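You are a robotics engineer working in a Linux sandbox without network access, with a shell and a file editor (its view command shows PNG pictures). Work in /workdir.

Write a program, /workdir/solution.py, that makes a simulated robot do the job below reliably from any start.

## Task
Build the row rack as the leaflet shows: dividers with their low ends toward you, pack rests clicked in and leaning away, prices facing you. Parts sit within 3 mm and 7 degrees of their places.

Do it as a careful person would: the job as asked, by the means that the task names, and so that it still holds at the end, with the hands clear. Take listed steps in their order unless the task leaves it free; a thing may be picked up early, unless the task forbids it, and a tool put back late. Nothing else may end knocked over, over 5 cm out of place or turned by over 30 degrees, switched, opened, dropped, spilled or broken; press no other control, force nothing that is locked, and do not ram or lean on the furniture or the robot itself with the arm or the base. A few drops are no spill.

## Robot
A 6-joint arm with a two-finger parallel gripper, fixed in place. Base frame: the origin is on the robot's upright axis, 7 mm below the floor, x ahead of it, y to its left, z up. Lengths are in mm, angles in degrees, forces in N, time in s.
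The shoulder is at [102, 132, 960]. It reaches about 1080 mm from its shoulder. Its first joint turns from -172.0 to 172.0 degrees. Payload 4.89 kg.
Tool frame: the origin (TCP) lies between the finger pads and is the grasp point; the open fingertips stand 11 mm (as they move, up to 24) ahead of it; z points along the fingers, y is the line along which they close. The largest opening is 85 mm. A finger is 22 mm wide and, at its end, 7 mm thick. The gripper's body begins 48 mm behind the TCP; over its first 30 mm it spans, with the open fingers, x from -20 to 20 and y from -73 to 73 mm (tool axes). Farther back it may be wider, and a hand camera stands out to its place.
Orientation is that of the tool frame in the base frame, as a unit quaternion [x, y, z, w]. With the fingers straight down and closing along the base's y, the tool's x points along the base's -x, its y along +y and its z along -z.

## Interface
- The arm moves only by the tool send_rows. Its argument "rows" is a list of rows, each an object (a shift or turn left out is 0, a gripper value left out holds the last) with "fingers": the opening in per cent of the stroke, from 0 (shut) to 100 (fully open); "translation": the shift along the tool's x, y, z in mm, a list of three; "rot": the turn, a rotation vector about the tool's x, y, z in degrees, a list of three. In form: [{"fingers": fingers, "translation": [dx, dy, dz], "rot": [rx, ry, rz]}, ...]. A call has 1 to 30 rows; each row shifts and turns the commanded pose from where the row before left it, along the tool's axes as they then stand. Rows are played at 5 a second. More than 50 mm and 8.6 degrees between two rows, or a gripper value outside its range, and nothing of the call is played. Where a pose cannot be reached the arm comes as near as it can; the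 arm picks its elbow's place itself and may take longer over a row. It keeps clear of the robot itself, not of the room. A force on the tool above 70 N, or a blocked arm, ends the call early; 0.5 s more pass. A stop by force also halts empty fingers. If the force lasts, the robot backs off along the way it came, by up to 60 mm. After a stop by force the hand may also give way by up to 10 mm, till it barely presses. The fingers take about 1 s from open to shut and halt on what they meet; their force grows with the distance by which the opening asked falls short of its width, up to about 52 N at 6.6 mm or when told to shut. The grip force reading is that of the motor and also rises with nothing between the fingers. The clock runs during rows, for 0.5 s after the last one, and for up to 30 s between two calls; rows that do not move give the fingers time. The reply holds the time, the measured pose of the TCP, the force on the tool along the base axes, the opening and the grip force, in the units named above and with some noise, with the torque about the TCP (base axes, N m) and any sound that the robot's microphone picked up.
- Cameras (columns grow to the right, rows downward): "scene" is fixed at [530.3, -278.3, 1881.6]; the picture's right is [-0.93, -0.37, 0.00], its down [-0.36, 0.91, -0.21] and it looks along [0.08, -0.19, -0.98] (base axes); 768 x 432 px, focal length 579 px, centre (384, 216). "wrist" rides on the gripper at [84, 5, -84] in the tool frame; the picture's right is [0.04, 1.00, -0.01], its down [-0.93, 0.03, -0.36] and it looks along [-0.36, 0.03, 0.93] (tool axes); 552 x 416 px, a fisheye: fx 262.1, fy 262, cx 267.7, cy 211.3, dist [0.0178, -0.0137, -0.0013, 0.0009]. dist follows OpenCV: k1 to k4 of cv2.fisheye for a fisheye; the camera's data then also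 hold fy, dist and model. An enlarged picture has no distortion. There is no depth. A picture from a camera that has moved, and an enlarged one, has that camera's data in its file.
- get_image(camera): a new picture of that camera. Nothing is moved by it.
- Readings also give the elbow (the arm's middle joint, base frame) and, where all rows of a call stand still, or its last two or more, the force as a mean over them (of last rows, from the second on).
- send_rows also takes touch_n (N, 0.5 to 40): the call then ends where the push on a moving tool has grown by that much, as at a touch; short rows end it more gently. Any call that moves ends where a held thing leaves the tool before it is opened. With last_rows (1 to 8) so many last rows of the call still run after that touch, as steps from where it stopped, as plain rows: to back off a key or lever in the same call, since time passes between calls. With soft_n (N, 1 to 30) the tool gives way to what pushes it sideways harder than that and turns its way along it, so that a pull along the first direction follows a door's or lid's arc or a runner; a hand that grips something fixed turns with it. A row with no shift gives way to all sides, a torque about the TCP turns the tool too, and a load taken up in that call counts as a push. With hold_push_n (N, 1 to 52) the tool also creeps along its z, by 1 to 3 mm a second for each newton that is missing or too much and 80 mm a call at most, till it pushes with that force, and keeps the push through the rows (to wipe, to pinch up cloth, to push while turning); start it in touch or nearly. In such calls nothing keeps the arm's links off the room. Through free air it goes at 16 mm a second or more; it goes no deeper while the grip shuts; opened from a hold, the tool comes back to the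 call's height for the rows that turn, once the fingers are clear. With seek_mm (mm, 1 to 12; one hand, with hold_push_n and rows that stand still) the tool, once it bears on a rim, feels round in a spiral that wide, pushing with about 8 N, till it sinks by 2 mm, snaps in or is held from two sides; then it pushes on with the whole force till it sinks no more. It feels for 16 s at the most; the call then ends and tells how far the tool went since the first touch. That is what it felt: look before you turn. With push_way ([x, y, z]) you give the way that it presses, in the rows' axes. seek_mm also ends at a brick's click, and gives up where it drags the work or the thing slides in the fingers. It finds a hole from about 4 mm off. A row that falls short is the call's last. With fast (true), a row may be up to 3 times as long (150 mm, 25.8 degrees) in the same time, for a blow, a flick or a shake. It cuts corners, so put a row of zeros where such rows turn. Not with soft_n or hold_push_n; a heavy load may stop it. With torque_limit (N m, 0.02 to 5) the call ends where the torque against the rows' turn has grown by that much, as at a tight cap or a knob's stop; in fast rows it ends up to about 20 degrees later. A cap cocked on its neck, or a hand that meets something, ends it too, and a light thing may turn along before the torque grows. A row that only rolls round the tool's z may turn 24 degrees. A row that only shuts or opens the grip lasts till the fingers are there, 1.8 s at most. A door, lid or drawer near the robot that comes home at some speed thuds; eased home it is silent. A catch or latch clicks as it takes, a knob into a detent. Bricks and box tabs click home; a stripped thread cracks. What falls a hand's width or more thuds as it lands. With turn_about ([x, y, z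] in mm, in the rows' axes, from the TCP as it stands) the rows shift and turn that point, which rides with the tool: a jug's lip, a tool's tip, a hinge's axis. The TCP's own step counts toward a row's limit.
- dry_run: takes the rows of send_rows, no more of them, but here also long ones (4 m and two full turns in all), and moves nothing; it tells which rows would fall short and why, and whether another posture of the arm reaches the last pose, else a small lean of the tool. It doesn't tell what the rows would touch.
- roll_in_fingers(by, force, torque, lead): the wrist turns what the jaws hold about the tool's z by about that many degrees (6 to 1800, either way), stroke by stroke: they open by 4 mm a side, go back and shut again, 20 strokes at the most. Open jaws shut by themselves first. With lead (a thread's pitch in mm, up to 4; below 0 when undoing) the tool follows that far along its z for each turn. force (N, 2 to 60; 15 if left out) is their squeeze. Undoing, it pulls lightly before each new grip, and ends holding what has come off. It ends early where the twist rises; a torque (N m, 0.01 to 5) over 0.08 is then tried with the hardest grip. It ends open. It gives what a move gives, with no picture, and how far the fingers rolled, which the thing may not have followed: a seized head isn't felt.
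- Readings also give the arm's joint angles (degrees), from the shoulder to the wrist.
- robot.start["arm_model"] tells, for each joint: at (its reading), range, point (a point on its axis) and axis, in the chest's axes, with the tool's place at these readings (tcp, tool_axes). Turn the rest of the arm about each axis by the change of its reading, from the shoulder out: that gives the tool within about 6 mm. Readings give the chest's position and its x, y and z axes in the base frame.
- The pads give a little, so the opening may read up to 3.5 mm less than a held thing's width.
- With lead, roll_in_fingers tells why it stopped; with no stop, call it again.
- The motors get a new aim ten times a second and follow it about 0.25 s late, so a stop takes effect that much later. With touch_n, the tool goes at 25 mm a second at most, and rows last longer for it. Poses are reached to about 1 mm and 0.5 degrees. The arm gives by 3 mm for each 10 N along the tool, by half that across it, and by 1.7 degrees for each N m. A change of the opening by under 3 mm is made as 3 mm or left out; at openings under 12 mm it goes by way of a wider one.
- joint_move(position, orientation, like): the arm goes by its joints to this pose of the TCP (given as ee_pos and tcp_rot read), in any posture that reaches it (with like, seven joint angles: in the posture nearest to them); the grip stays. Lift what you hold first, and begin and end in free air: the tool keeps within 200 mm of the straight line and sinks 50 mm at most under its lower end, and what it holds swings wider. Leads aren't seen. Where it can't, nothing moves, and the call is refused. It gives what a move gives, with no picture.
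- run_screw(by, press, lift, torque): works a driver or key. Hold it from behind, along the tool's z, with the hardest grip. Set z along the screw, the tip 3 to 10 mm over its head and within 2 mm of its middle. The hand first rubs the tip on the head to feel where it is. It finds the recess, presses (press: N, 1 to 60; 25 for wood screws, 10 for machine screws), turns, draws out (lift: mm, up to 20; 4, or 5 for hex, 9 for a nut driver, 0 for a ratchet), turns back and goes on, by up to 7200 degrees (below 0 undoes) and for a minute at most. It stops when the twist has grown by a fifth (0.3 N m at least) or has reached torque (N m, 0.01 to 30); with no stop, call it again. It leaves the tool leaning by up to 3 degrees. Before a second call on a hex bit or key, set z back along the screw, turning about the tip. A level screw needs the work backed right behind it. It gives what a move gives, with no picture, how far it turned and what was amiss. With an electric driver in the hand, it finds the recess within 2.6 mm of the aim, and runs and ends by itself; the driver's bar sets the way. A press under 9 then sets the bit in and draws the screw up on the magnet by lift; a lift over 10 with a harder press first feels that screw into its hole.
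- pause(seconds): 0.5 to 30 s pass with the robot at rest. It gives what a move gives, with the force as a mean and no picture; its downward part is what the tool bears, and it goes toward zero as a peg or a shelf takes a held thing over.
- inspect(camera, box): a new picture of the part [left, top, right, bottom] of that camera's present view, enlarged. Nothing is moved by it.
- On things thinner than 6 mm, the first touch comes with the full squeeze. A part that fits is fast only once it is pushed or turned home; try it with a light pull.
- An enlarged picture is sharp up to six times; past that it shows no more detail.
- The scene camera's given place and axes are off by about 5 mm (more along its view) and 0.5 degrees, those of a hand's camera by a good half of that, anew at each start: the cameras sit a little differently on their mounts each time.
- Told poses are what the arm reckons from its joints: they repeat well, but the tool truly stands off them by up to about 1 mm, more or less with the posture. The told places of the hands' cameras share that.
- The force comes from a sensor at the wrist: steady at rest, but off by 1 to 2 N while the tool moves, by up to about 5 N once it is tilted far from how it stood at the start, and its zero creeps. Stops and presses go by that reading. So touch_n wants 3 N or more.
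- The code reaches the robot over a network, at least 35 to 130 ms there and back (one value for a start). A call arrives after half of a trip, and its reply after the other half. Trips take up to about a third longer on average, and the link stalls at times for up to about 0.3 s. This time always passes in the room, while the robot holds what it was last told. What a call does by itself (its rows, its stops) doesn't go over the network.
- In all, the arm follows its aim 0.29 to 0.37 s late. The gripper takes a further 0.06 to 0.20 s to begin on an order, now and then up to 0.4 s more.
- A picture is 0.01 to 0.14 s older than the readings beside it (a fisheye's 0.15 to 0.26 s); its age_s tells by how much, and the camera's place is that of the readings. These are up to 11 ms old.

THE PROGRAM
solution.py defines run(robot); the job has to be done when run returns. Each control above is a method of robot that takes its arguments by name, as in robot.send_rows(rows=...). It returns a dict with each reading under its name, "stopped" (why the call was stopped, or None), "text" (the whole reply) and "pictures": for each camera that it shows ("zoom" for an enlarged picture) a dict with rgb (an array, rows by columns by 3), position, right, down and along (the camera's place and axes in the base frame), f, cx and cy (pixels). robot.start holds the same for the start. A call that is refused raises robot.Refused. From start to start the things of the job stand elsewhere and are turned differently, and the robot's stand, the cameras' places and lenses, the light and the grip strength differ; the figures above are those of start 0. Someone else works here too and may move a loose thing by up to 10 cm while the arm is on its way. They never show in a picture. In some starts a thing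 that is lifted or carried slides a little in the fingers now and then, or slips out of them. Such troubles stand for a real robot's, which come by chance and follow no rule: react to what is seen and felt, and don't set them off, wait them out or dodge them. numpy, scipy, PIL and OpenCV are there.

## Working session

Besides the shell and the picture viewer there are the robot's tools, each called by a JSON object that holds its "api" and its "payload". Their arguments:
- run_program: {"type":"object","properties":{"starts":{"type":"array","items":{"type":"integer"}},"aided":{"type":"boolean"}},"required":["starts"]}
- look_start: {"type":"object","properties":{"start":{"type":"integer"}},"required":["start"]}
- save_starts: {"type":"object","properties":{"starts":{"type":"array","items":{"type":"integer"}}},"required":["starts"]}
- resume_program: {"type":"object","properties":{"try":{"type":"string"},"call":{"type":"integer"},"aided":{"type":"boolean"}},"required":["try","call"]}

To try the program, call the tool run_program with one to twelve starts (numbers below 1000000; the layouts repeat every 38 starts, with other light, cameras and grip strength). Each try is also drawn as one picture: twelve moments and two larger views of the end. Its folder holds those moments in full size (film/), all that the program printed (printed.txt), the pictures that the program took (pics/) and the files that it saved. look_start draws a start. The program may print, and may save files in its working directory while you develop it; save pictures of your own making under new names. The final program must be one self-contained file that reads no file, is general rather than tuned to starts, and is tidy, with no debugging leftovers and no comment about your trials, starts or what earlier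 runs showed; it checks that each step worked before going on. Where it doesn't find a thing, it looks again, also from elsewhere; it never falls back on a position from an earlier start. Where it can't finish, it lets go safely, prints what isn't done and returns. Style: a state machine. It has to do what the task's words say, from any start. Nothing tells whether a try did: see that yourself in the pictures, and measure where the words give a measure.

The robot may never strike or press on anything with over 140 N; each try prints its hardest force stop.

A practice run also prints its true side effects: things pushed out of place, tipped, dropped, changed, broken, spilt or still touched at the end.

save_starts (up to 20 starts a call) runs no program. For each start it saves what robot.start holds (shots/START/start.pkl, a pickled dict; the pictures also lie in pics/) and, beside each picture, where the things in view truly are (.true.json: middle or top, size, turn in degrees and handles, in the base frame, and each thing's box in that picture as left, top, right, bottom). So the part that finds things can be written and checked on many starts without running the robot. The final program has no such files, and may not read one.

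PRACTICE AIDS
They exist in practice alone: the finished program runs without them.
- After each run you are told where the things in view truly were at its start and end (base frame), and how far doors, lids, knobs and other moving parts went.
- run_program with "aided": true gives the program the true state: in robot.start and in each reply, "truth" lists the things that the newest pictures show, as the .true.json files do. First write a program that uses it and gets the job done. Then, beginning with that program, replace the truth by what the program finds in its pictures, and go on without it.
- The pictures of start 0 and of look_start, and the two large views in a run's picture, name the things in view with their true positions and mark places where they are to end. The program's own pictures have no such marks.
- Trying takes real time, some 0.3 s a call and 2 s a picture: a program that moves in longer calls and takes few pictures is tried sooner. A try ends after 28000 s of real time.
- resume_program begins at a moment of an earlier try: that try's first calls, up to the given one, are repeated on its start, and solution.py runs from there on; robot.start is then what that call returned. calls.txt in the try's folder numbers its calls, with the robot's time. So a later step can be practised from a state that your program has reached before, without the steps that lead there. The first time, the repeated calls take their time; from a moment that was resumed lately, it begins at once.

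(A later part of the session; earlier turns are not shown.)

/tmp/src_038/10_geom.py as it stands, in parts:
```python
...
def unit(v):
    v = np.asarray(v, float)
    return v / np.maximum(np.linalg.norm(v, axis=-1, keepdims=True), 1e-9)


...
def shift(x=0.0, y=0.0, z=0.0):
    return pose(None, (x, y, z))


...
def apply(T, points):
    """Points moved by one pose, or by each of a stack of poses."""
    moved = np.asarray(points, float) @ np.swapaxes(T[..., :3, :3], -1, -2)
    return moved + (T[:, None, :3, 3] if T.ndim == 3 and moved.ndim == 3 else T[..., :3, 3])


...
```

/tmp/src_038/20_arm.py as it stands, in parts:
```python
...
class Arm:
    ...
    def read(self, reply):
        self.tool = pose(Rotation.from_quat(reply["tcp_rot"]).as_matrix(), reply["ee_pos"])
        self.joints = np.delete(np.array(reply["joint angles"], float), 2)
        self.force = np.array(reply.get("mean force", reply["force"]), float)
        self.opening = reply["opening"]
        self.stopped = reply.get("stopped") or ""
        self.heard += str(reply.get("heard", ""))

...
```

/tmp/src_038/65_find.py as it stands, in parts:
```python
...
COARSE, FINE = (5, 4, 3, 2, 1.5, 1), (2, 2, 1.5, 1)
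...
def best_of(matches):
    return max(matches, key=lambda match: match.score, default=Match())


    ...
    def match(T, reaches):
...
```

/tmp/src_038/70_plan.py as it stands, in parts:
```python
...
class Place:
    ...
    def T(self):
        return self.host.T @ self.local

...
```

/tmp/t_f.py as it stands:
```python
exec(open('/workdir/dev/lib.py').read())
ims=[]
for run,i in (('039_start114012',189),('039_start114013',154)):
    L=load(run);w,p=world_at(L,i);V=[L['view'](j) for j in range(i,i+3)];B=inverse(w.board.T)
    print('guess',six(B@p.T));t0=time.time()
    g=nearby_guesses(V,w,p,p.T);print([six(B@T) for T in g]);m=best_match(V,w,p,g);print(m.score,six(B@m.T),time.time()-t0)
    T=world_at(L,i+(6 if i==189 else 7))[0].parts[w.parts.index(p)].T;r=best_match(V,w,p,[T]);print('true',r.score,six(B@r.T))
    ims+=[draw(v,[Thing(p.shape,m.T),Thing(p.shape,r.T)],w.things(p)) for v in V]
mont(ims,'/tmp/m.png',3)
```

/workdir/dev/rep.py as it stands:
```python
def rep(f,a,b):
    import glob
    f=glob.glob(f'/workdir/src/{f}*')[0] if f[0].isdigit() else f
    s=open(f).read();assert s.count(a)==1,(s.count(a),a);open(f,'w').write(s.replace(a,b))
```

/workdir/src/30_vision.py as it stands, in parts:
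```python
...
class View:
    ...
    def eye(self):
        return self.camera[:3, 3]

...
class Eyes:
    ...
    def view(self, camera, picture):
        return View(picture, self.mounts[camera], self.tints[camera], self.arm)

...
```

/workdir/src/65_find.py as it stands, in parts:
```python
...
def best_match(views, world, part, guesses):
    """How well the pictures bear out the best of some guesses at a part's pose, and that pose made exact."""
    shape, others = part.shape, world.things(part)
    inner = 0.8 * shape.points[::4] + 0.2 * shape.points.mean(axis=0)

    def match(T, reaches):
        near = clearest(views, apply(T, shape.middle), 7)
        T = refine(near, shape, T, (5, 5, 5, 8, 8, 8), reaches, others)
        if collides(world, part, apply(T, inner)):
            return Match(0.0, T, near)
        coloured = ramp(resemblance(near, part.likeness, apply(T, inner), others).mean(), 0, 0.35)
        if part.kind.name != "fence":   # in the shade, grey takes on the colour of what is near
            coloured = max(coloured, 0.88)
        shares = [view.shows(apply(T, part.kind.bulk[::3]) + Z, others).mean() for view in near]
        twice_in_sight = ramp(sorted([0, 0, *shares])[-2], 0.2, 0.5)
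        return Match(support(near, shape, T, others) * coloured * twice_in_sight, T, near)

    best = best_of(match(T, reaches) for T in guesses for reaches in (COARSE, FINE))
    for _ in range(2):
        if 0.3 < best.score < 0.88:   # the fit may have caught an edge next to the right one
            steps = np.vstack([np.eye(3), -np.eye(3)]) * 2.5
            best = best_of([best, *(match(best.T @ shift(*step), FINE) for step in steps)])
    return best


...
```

View /tmp/m.png

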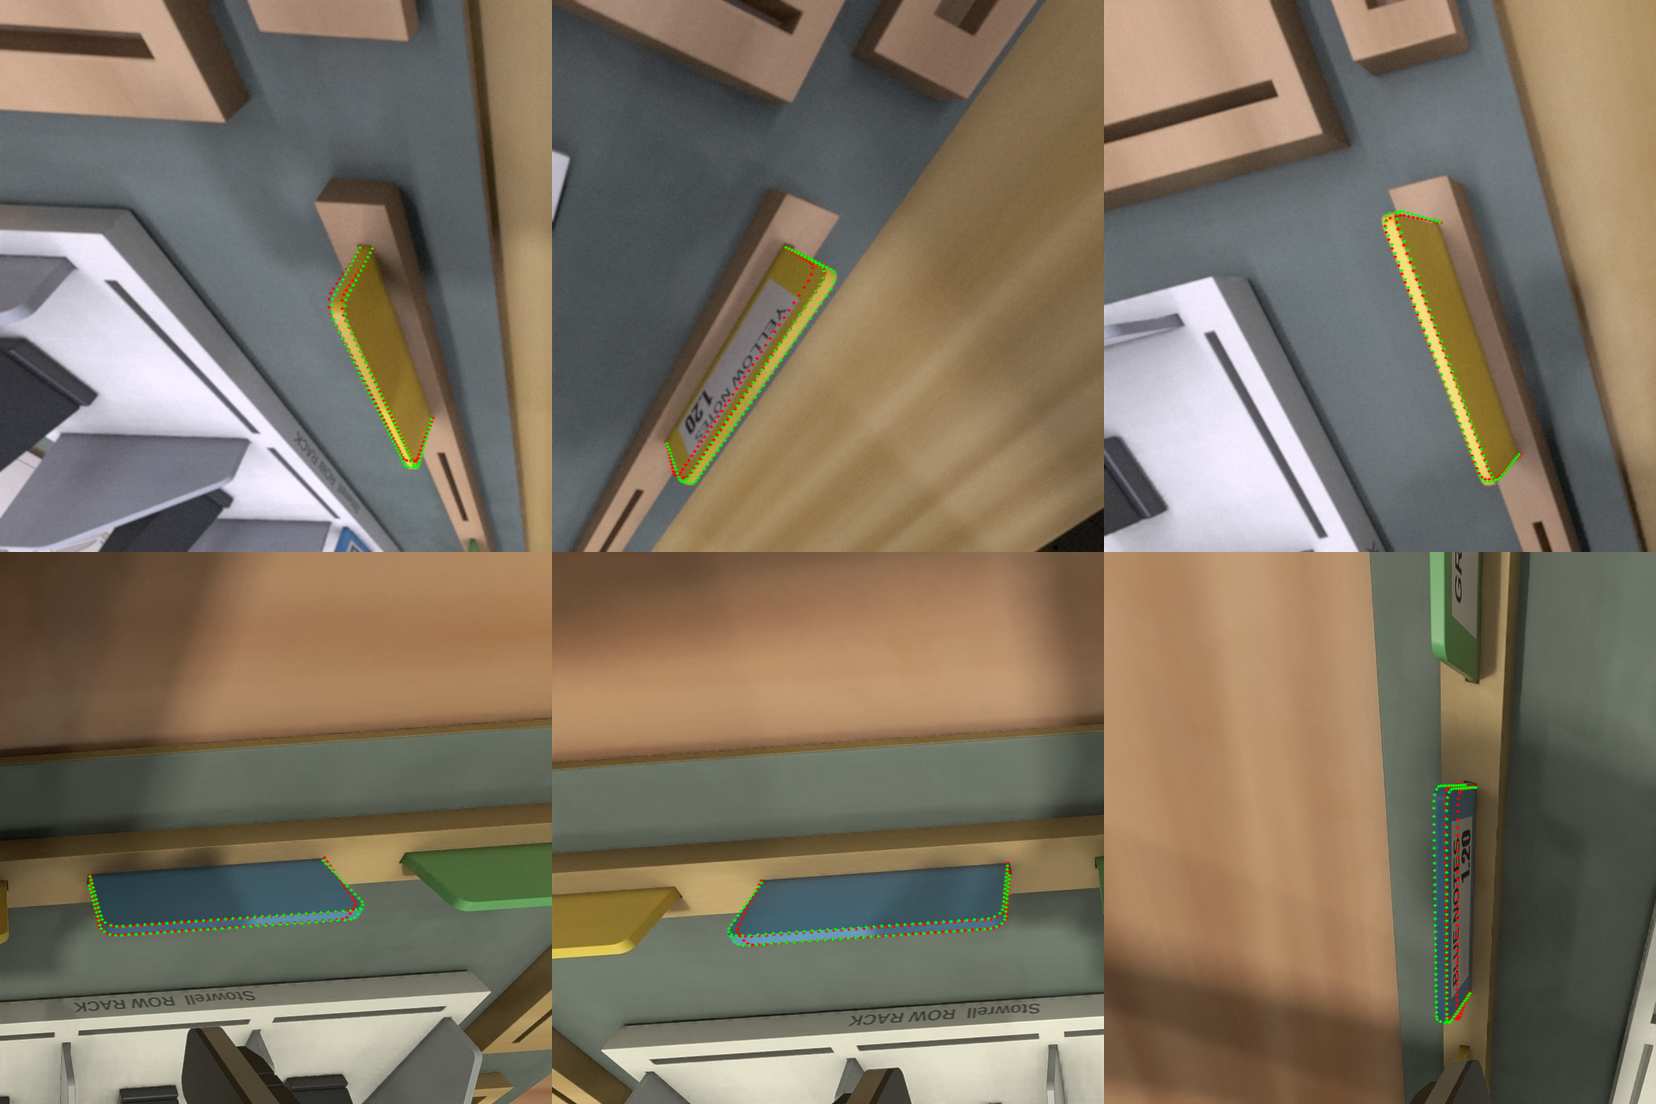

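```bash
cd /workdir && cat > /tmp/e5.py <<'EOF'
exec(open('dev/rep.py').read())
rep('65','''            steps = np.vstack([np.eye(3), -np.eye(3)]) * 2.5
            best = best_of([best, *(match(best.T @ shift(*step), FINE) for step in steps)])
''','''            sights = [unit(apply(best.T, shape.middle) - view.eye) for view in best.views[:3]]
            steps = np.vstack([2.5 * best.T[:3, :3].T, 4 * np.array(sights)])
            best = best_of([best, *(match(shift(*step) @ best.T, FINE) for step in (*steps, *-steps))])
''')
EOF
python /tmp/e5.py; python /tmp/t_f.py | grep -v array; cat src/10_geom.py | head -60; sh dev/mk.sh && timeout 500 python dev/smoke.py 030_start38027:187 | uniq -c | tail
```

```text
guess [ 125.3 -150.6  -19.5   -3.2   -0.    -0. ]
0.9098250597474172 [ 124.6 -150.   -14.4   -1.3    0.2   -0.2] 1.2010612487792969
true 0.9099723919332243 [ 124.6 -150.   -14.4    0.3    2.1  179.8]
guess [   0.7 -148.3  -20.6    7.4   -0.1   -0.1]
0.9352136291617782 [   1.1 -150.8  -14.5    0.3   -0.1   -0.1] 1.1638143062591553
true 0.933936410378009 [   1.1 -150.8  -14.5   -0.2   -0.5  179.9]
import collections
import contextlib
import enum
import functools
import heapq
import itertools

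import cv2
import numpy as np
from scipy import ndimage
from scipy.optimize import least_squares
from scipy.spatial import ConvexHull, KDTree
from scipy.spatial.transform import Rotation

X, Y, Z = np.eye(3)


class Trouble(Exception):
    """A step did not work out."""


class Blocked(Trouble):
    """No grip gets a part home from where it is."""


class Stuck(Trouble):
    """There is no clear way for the arm."""


class Dropped(Trouble):
    """The part is no longer between the fingers."""


# --------------------------------------------------------------------------- poses (4 x 4, mm and degrees)

def unit(v):
    v = np.asarray(v, float)
    return v / np.maximum(np.linalg.norm(v, axis=-1, keepdims=True), 1e-9)


def dot(a, b):
    return (a * b).sum(axis=-1)


def ramp(value, zero, one):
    return np.clip((value - zero) / (one - zero), 0, 1)


def pose(rotation=None, position=(0, 0, 0)):
    T = np.eye(4)
    if rotation is not None:
        T[:3, :3] = rotation
    T[:3, 3] = position
    return T


def frame(x, z, position=(0, 0, 0)):
    return pose(np.column_stack([x, np.cross(z, x), z]), position)


      1 The rack is built.
```

{"api": "run_program", "payload": {"starts": [114020,114022,114025,114026,114027,114028,114029,114031,114032,114033,114035,114037]}}

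```text
start 114020: the program ran to its end; ended at 1002 s after 656 calls; force stops 0; side effects: none; picture: runs/040_start114020/film.png
truly, at the start (base frame, mm): row divider middle [921.0, -196.0, 779.0], turned 136.0 degrees; row divider middle [887.0, -231.0, 779.0], turned 136.0 degrees; row divider middle [589.0, -545.0, 779.0], turned 136.0 degrees; row divider middle [556.0, -580.0, 779.0], turned 136.0 degrees; price fence middle [678.0, -330.0, 765.0], turned 46.0 degrees; price fence middle [763.0, -241.0, 765.0], turned 46.0 degrees; price fence middle [593.0, -420.0, 765.0], turned 46.0 degrees; pack rest middle [1013.0, -169.0, 738.0], turned 134.0 degrees; pack rest middle [670.0, -602.0, 754.0], turned 92.0 degrees; pack rest middle [436.0, -499.0, 742.0], turned 130.0 degrees
truly, at the end (base frame, mm): row divider middle [896.0, -322.0, 783.0], turned -43.0 degrees; row divider middle [823.0, -398.0, 783.0], turned -44.0 degrees; row divider middle [679.0, -549.0, 783.0], turned -44.0 degrees; row divider middle [751.0, -474.0, 783.0], turned -44.0 degrees; price fence middle [818.0, -320.0, 769.0], turned -134.0 degrees; price fence middle [747.0, -395.0, 769.0], turned -133.0 degrees; price fence middle [675.0, -472.0, 769.0], turned -134.0 degrees; pack rest middle [871.0, -370.0, 788.0], turned -134.0 degrees; pack rest middle [799.0, -446.0, 788.0], turned -134.0 degrees; pack rest middle [727.0, -521.0, 788.0], turned -133.0 degrees
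The rack is built.

start 114022: the program ran to its end; ended at 1035 s after 674 calls; force stops 0; side effects: none; picture: runs/040_start114022/film.png
truly, at the start (base frame, mm): row divider middle [807.0, -65.0, 786.0], turned 142.0 degrees; row divider middle [778.0, -102.0, 786.0], turned 142.0 degrees; row divider middle [521.0, -428.0, 786.0], turned 142.0 degrees; row divider middle [492.0, -465.0, 786.0], turned 142.0 degrees; price fence middle [587.0, -215.0, 772.0], turned 52.0 degrees; price fence middle [514.0, -308.0, 772.0], turned 52.0 degrees; price fence middle [659.0, -123.0, 772.0], turned 52.0 degrees; pack rest middle [953.0, -107.0, 751.0], turned 76.0 degrees; pack rest middle [637.0, -622.0, 746.0], turned 152.0 degrees; pack rest middle [422.0, -486.0, 750.0], turned 179.0 degrees; row rack parts board middle [672.0, -282.0, 751.0], turned -128.0 degrees; row rack base middle [698.0, -303.0, 756.0], turned -128.0 degrees
truly, at the end (base frame, mm): row divider middle [793.0, -187.0, 789.0], turned -38.0 degrees; row divider middle [731.0, -265.0, 789.0], turned -38.0 degrees; row divider middle [608.0, -423.0, 789.0], turned -38.0 degrees; row divider middle [671.0, -343.0, 789.0], turned -38.0 degrees; price fence middle [720.0, -193.0, 776.0], turned -128.0 degrees; price fence middle [658.0, -271.0, 776.0], turned -128.0 degrees; price fence middle [596.0, -350.0, 776.0], turned -128.0 degrees; pack rest middle [774.0, -236.0, 794.0], turned -128.0 degrees; pack rest middle [651.0, -393.0, 794.0], turned -128.0 degrees; pack rest middle [712.0, -314.0, 794.0], turned -128.0 degrees; row rack parts board middle [672.0, -282.0, 751.0], turned -128.0 degrees; row rack base middle [698.0, -303.0, 756.0], turned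 -128.0 degrees
The rack is built.

start 114025: the program ran to its end; ended at 1199 s after 846 calls; force stops 0; side effects: none; picture: runs/040_start114025/film.png
truly, at the start (base frame, mm): row divider middle [841.0, -46.0, 786.0], turned 142.0 degrees; row divider middle [811.0, -83.0, 786.0], turned -38.0 degrees; row divider middle [551.0, -410.0, 786.0], turned -38.0 degrees; row divider middle [522.0, -448.0, 786.0], turned 142.0 degrees; price fence middle [704.0, -114.0, 769.0], turned 54.0 degrees; price fence middle [544.0, -290.0, 772.0], turned 52.0 degrees; price fence middle [618.0, -197.0, 772.0], turned 52.0 degrees; pack rest middle [1027.0, -140.0, 745.0], turned 143.0 degrees; pack rest middle [597.0, -493.0, 761.0], turned 115.0 degrees; pack rest middle [371.0, -365.0, 745.0], turned -98.0 degrees; yellow t-shirt middle [512.0, -690.0, 776.0], its own corners (two of the hem, then the upper outer ends) [[453.0, -630.0, 740.0], [535.0, -672.0, 740.0], [462.0, -779.0, 740.0], [513.0, -595.0, 740.0]], the middle of its top edge [538.0, -798.0, 746.0], 17% lying open
truly, at the end (base frame, mm): row divider middle [824.0, -169.0, 789.0], turned -38.0 degrees; row divider middle [763.0, -247.0, 789.0], turned -39.0 degrees; row divider middle [636.0, -406.0, 789.0], turned -38.0 degrees; row divider middle [700.0, -326.0, 789.0], turned -39.0 degrees; price fence middle [752.0, -174.0, 776.0], turned -128.0 degrees; price fence middle [689.0, -252.0, 776.0], turned -128.0 degrees; price fence middle [625.0, -331.0, 776.0], turned -128.0 degrees; pack rest middle [806.0, -217.0, 794.0], turned -129.0 degrees; pack rest middle [743.0, -296.0, 794.0], turned -128.0 degrees; pack rest middle [681.0, -375.0, 794.0], turned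 -129.0 degrees; row rack parts board middle [704.0, -265.0, 751.0], turned -128.0 degrees
STOCK: the colours on the leaflet can't be told apart
The rack is built.

start 114026: the program ran to its end; ended at 1056 s after 685 calls; force stops 0; side effects: none; picture: runs/040_start114026/film.png
truly, at the start (base frame, mm): row divider middle [838.0, -198.0, 793.0], turned 143.0 degrees; row divider middle [809.0, -236.0, 793.0], turned 143.0 degrees; row divider middle [560.0, -572.0, 793.0], turned 143.0 degrees; row divider middle [531.0, -610.0, 793.0], turned 143.0 degrees; price fence middle [620.0, -356.0, 779.0], turned 53.0 degrees; price fence middle [534.0, -449.0, 776.0], turned 52.0 degrees; price fence middle [703.0, -267.0, 776.0], turned 51.0 degrees; pack rest middle [1015.0, -267.0, 758.0], turned 85.0 degrees; pack rest middle [638.0, -713.0, 761.0], turned 65.0 degrees; pack rest middle [383.0, -568.0, 753.0], turned 43.0 degrees
truly, at the end (base frame, mm): row divider middle [826.0, -321.0, 797.0], turned -37.0 degrees; row divider middle [645.0, -564.0, 797.0], turned -37.0 degrees; row divider middle [704.0, -484.0, 796.0], turned -37.0 degrees; row divider middle [766.0, -402.0, 797.0], turned -37.0 degrees; price fence middle [751.0, -328.0, 783.0], turned -127.0 degrees; price fence middle [690.0, -409.0, 783.0], turned -127.0 degrees; price fence middle [631.0, -490.0, 783.0], turned -127.0 degrees; pack rest middle [808.0, -370.0, 801.0], turned -126.0 degrees; pack rest middle [747.0, -451.0, 801.0], turned -127.0 degrees; pack rest middle [687.0, -532.0, 801.0], turned -127.0 degrees
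The rack is built.

start 114027: the program ran to its end; ended at 1285 s after 823 calls; force stops 0; side effects: none; picture: runs/040_start114027/film.png
truly, at the start (base frame, mm): row divider middle [685.0, 391.0, 779.0], turned 172.0 degrees; row divider middle [679.0, 344.0, 779.0], turned 172.0 degrees; row divider middle [624.0, -71.0, 779.0], turned 172.0 degrees; row divider middle [617.0, -118.0, 779.0], turned 172.0 degrees; price fence middle [571.0, 147.0, 765.0], turned 82.0 degrees; price fence middle [587.0, 265.0, 765.0], turned 82.0 degrees; price fence middle [555.0, 30.0, 765.0], turned 82.0 degrees; pack rest middle [774.0, 319.0, 753.0], turned -145.0 degrees; pack rest middle [684.0, -187.0, 739.0], turned 85.0 degrees; pack rest middle [493.0, -163.0, 739.0], turned 45.0 degrees
truly, at the end (base frame, mm): row divider middle [735.0, 279.0, 782.0], turned -8.0 degrees; row divider middle [721.0, 178.0, 782.0], turned -8.0 degrees; row divider middle [693.0, -20.0, 782.0], turned -8.0 degrees; row divider middle [707.0, 78.0, 782.0], turned -8.0 degrees; price fence middle [673.0, 235.0, 769.0], turned -98.0 degrees; price fence middle [659.0, 135.0, 769.0], turned -98.0 degrees; price fence middle [645.0, 35.0, 769.0], turned -98.0 degrees; pack rest middle [743.0, 226.0, 787.0], turned -98.0 degrees; pack rest middle [729.0, 126.0, 787.0], turned -99.0 degrees; pack rest middle [715.0, 26.0, 787.0], turned -98.0 degrees; row rack parts board middle [679.0, 133.0, 744.0], turned -98.0 degrees
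PUT: the part slipped out of the fingers
PUT: the part slipped out of the fingers
PUT: the part slipped out of the fingers
PUT: the part slipped out of the fingers
PUT: the part slipped out of the fingers
The rack is built.

start 114028: the program ran to its end; ended at 1657 s after 1059 calls; force stops 0; side effects: none; picture: runs/040_start114028/film.png
truly, at the start (base frame, mm): row divider middle [516.0, 570.0, 777.0], turned -168.0 degrees; row divider middle [535.0, 509.0, 774.0], turned -167.0 degrees; row divider middle [608.0, 116.0, 777.0], turned -168.0 degrees; row divider middle [618.0, 70.0, 777.0], turned -168.0 degrees; price fence middle [488.0, 304.0, 763.0], turned 102.0 degrees; price fence middle [464.0, 420.0, 763.0], turned -78.0 degrees; price fence middle [528.0, 174.0, 760.0], turned -80.0 degrees; pack rest middle [607.0, 666.0, 737.0], turned -95.0 degrees; pack rest middle [693.0, 84.0, 745.0], turned -179.0 degrees; pack rest middle [479.0, 78.0, 741.0], turned 11.0 degrees; row rack base middle [627.0, 332.0, 747.0], turned -78.0 degrees; row rack parts board middle [594.0, 325.0, 742.0], turned -78.0 degrees; row rack leaflet middle [856.0, 373.0, 869.0], turned -78.0 degrees; yellow t-shirt middle [797.0, -95.0, 767.0], its own corners (two of the hem, then the upper outer ends) [[713.0, -102.0, 732.0], [798.0, -66.0, 732.0], [833.0, -191.0, 731.0], [725.0, -33.0, 731.0]], the middle of its top edge [897.0, -145.0, 737.0], 17% lying open
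truly, at the end (base frame, mm): row divider middle [599.0, 479.0, 781.0], turned 11.0 degrees; row divider middle [620.0, 381.0, 781.0], turned 11.0 degrees; row divider middle [638.0, 283.0, 781.0], turned 11.0 degrees; row divider middle [659.0, 183.0, 781.0], turned 11.0 degrees; price fence middle [556.0, 418.0, 767.0], turned -79.0 degrees; price fence middle [576.0, 319.0, 767.0], turned -79.0 degrees; price fence middle [595.0, 222.0, 767.0], turned -79.0 degrees; pack rest middle [625.0, 432.0, 785.0], turned -79.0 degrees; pack rest middle [664.0, 235.0, 785.0], turned -78.0 degrees; pack rest middle [644.0, 333.0, 785.0], turned -78.0 degrees
The rack is built.

start 114029: the program ran to its end; ended at 984 s after 650 calls; force stops 0; side effects: none; picture: runs/040_start114029/film.png
truly, at the start (base frame, mm): row divider middle [712.0, -122.0, 781.0], turned -34.0 degrees; row divider middle [686.0, -162.0, 781.0], turned 146.0 degrees; row divider middle [453.0, -507.0, 781.0], turned 146.0 degrees; row divider middle [426.0, -546.0, 781.0], turned 146.0 degrees; price fence middle [479.0, -288.0, 765.0], turned 46.0 degrees; price fence middle [436.0, -387.0, 767.0], turned 56.0 degrees; price fence middle [569.0, -191.0, 767.0], turned 56.0 degrees; pack rest middle [851.0, -168.0, 748.0], turned -32.0 degrees; pack rest middle [699.0, -415.0, 750.0], turned 147.0 degrees; pack rest middle [308.0, -497.0, 746.0], turned 153.0 degrees; yellow t-shirt middle [435.0, -789.0, 771.0], its own corners (two of the hem, then the upper outer ends) [[371.0, -734.0, 736.0], [456.0, -770.0, 736.0], [392.0, -882.0, 735.0], [428.0, -695.0, 736.0]], the middle of its top edge [469.0, -895.0, 741.0], 17% lying open
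truly, at the end (base frame, mm): row divider middle [707.0, -246.0, 785.0], turned -34.0 degrees; row divider middle [594.0, -414.0, 785.0], turned -34.0 degrees; row divider middle [538.0, -497.0, 785.0], turned -34.0 degrees; row divider middle [651.0, -329.0, 785.0], turned -34.0 degrees; price fence middle [633.0, -256.0, 771.0], turned -124.0 degrees; price fence middle [577.0, -340.0, 771.0], turned -124.0 degrees; price fence middle [522.0, -423.0, 771.0], turned -124.0 degrees; pack rest middle [635.0, -379.0, 789.0], turned -124.0 degrees; pack rest middle [580.0, -463.0, 789.0], turned -124.0 degrees; pack rest middle [691.0, -296.0, 789.0], turned -124.0 degrees
The rack is built.

start 114031: the program ran to its end; ended at 3012 s after 1555 calls; force stops 0; side effects: none; picture: runs/040_start114031/film.png
truly, at the start (base frame, mm): row divider middle [581.0, 489.0, 780.0], turned -176.0 degrees; row divider middle [584.0, 442.0, 780.0], turned -176.0 degrees; row divider middle [613.0, 24.0, 780.0], turned -176.0 degrees; row divider middle [617.0, -23.0, 780.0], turned -176.0 degrees; price fence middle [498.0, 228.0, 764.0], turned 97.0 degrees; price fence middle [526.0, 109.0, 766.0], turned 94.0 degrees; price fence middle [510.0, 346.0, 766.0], turned 94.0 degrees; pack rest middle [684.0, 434.0, 755.0], turned -120.0 degrees; pack rest middle [754.0, -37.0, 749.0], turned 98.0 degrees; pack rest middle [471.0, -42.0, 740.0], turned -169.0 degrees; row rack parts board middle [627.0, 235.0, 746.0], turned -86.0 degrees; row rack base middle [660.0, 237.0, 750.0], turned -86.0 degrees
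truly, at the end (base frame, mm): row divider middle [682.0, 388.0, 784.0], turned 6.0 degrees; row divider middle [692.0, 289.0, 784.0], turned 6.0 degrees; row divider middle [713.0, 91.0, 784.0], turned 6.0 degrees; row divider middle [703.0, 187.0, 784.0], turned 6.0 degrees; price fence middle [633.0, 333.0, 770.0], turned -84.0 degrees; price fence middle [643.0, 234.0, 770.0], turned -84.0 degrees; price fence middle [653.0, 133.0, 770.0], turned -84.0 degrees; pack rest middle [802.0, 104.0, 740.0], turned -176.0 degrees; pack rest middle [723.0, 140.0, 788.0], turned -84.0 degrees; pack rest middle [702.0, 341.0, 788.0], turned -84.0 degrees; row rack parts board middle [627.0, 235.0, 746.0], turned -86.0 degrees
PUT: the pack rest did not go in
PUT: the pack rest did not go in
PUT: the pack rest did not go in
RETHINK: the part slipped out of the fingers
SEARCH: a pack rest is nowhere to be seen
PUT: the part slipped out of the fingers
PUT: the fence did not go in
PUT: the part slipped out of the fingers
PUT: the fence did not go in
Not fitted: pack rest

start 114032: the program ran to its end; ended at 1342 s after 841 calls; force stops 0; side effects: none; picture: runs/040_start114032/film.png
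truly, at the start (base frame, mm): row divider middle [797.0, -60.0, 779.0], turned 141.0 degrees; row divider middle [768.0, -96.0, 779.0], turned 141.0 degrees; row divider middle [512.0, -414.0, 779.0], turned 141.0 degrees; row divider middle [483.0, -450.0, 779.0], turned 141.0 degrees; price fence middle [579.0, -205.0, 766.0], turned 51.0 degrees; price fence middle [506.0, -296.0, 766.0], turned 51.0 degrees; price fence middle [652.0, -115.0, 766.0], turned 51.0 degrees; pack rest middle [931.0, -78.0, 740.0], turned -115.0 degrees; pack rest middle [536.0, -510.0, 748.0], turned -36.0 degrees; pack rest middle [339.0, -326.0, 740.0], turned -96.0 degrees; row rack parts board middle [662.0, -272.0, 745.0], turned -129.0 degrees
truly, at the end (base frame, mm): row divider middle [783.0, -179.0, 783.0], turned -39.0 degrees; row divider middle [719.0, -258.0, 783.0], turned -39.0 degrees; row divider middle [597.0, -411.0, 783.0], turned -39.0 degrees; row divider middle [659.0, -333.0, 783.0], turned -39.0 degrees; price fence middle [709.0, -184.0, 769.0], turned -129.0 degrees; price fence middle [647.0, -261.0, 769.0], turned -129.0 degrees; price fence middle [586.0, -338.0, 769.0], turned -129.0 degrees; pack rest middle [639.0, -381.0, 787.0], turned -129.0 degrees; pack rest middle [762.0, -227.0, 787.0], turned -129.0 degrees; pack rest middle [701.0, -304.0, 787.0], turned -129.0 degrees; row rack parts board middle [662.0, -272.0, 745.0], turned -129.0 degrees; row rack base middle [686.0, -293.0, 750.0], turned -129.0 degrees
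The rack is built.

start 114033: the program ran to its end; ended at 966 s after 656 calls; force stops 0; side effects: none; picture: runs/040_start114033/film.png
truly, at the start (base frame, mm): row divider middle [862.0, -137.0, 776.0], turned 141.0 degrees; row divider middle [832.0, -174.0, 776.0], turned 141.0 degrees; row divider middle [574.0, -492.0, 776.0], turned 141.0 degrees; row divider middle [545.0, -528.0, 776.0], turned -39.0 degrees; price fence middle [707.0, -182.0, 760.0], turned 51.0 degrees; price fence middle [559.0, -363.0, 760.0], turned 52.0 degrees; price fence middle [642.0, -283.0, 763.0], turned 51.0 degrees; pack rest middle [1039.0, -177.0, 737.0], turned 58.0 degrees; pack rest middle [568.0, -626.0, 737.0], turned -130.0 degrees; pack rest middle [414.0, -510.0, 737.0], turned 18.0 degrees; yellow t-shirt middle [529.0, -773.0, 767.0], its own corners (two of the hem, then the upper outer ends) [[470.0, -713.0, 732.0], [552.0, -756.0, 732.0], [478.0, -862.0, 731.0], [531.0, -679.0, 731.0]], the middle of its top edge [554.0, -882.0, 737.0], 17% lying open
truly, at the end (base frame, mm): row divider middle [848.0, -256.0, 780.0], turned -39.0 degrees; row divider middle [784.0, -334.0, 780.0], turned -39.0 degrees; row divider middle [660.0, -487.0, 780.0], turned -39.0 degrees; row divider middle [722.0, -410.0, 780.0], turned -39.0 degrees; price fence middle [774.0, -262.0, 766.0], turned -129.0 degrees; price fence middle [711.0, -338.0, 766.0], turned -129.0 degrees; price fence middle [649.0, -415.0, 766.0], turned -129.0 degrees; pack rest middle [765.0, -382.0, 784.0], turned -130.0 degrees; pack rest middle [702.0, -458.0, 784.0], turned -129.0 degrees; pack rest middle [827.0, -305.0, 784.0], turned -129.0 degrees
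The rack is built.

start 114035: the program ran to its end; ended at 1024 s after 671 calls; force stops 0; side effects: none; picture: runs/040_start114035/film.png
truly, at the start (base frame, mm): row divider middle [693.0, 374.0, 786.0], turned -180.0 degrees; row divider middle [693.0, 327.0, 786.0], turned -180.0 degrees; row divider middle [694.0, -83.0, 786.0], turned -180.0 degrees; row divider middle [694.0, -129.0, 786.0], turned -180.0 degrees; price fence middle [614.0, 122.0, 772.0], turned 90.0 degrees; price fence middle [614.0, 239.0, 772.0], turned -90.0 degrees; price fence middle [614.0, 6.0, 772.0], turned -90.0 degrees; pack rest middle [797.0, 421.0, 752.0], turned -172.0 degrees; pack rest middle [845.0, -179.0, 751.0], turned -1.0 degrees; pack rest middle [650.0, -197.0, 746.0], turned 88.0 degrees; row rack parts board middle [721.0, 122.0, 752.0], turned -90.0 degrees
truly, at the end (base frame, mm): row divider middle [758.0, 272.0, 789.0], turned 0.0 degrees; row divider middle [758.0, 173.0, 789.0], turned 0.0 degrees; row divider middle [758.0, -24.0, 789.0], turned 0.0 degrees; row divider middle [758.0, 73.0, 789.0], turned 0.0 degrees; price fence middle [704.0, 223.0, 776.0], turned -90.0 degrees; price fence middle [704.0, 124.0, 776.0], turned -90.0 degrees; price fence middle [704.0, 26.0, 776.0], turned -90.0 degrees; pack rest middle [773.0, 124.0, 794.0], turned -90.0 degrees; pack rest middle [773.0, 223.0, 794.0], turned -90.0 degrees; pack rest middle [773.0, 25.0, 794.0], turned -89.0 degrees; row rack parts board middle [721.0, 122.0, 752.0], turned -90.0 degrees
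The rack is built.

start 114037: the program ran to its end; ended at 996 s after 707 calls; force stops 0; side effects: none; picture: runs/040_start114037/film.png
truly, at the start (base frame, mm): row divider middle [849.0, -136.0, 789.0], turned 140.0 degrees; row divider middle [819.0, -171.0, 789.0], turned 140.0 degrees; row divider middle [555.0, -486.0, 789.0], turned -40.0 degrees; row divider middle [525.0, -522.0, 789.0], turned 140.0 degrees; price fence middle [613.0, -272.0, 772.0], turned 51.0 degrees; price fence middle [532.0, -352.0, 772.0], turned 65.0 degrees; price fence middle [701.0, -188.0, 775.0], turned 50.0 degrees; pack rest middle [983.0, -225.0, 757.0], turned 136.0 degrees; pack rest middle [552.0, -628.0, 749.0], turned -139.0 degrees; pack rest middle [425.0, -473.0, 757.0], turned 10.0 degrees
truly, at the end (base frame, mm): row divider middle [833.0, -256.0, 792.0], turned -40.0 degrees; row divider middle [768.0, -332.0, 792.0], turned -40.0 degrees; row divider middle [705.0, -408.0, 792.0], turned -40.0 degrees; row divider middle [642.0, -483.0, 792.0], turned -40.0 degrees; price fence middle [758.0, -259.0, 779.0], turned -130.0 degrees; price fence middle [694.0, -334.0, 779.0], turned -130.0 degrees; price fence middle [632.0, -411.0, 779.0], turned -130.0 degrees; pack rest middle [748.0, -380.0, 797.0], turned -130.0 degrees; pack rest middle [684.0, -455.0, 797.0], turned -130.0 degrees; pack rest middle [811.0, -304.0, 797.0], turned -130.0 degrees
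PUT: the divider did not go in
The rack is built.
```

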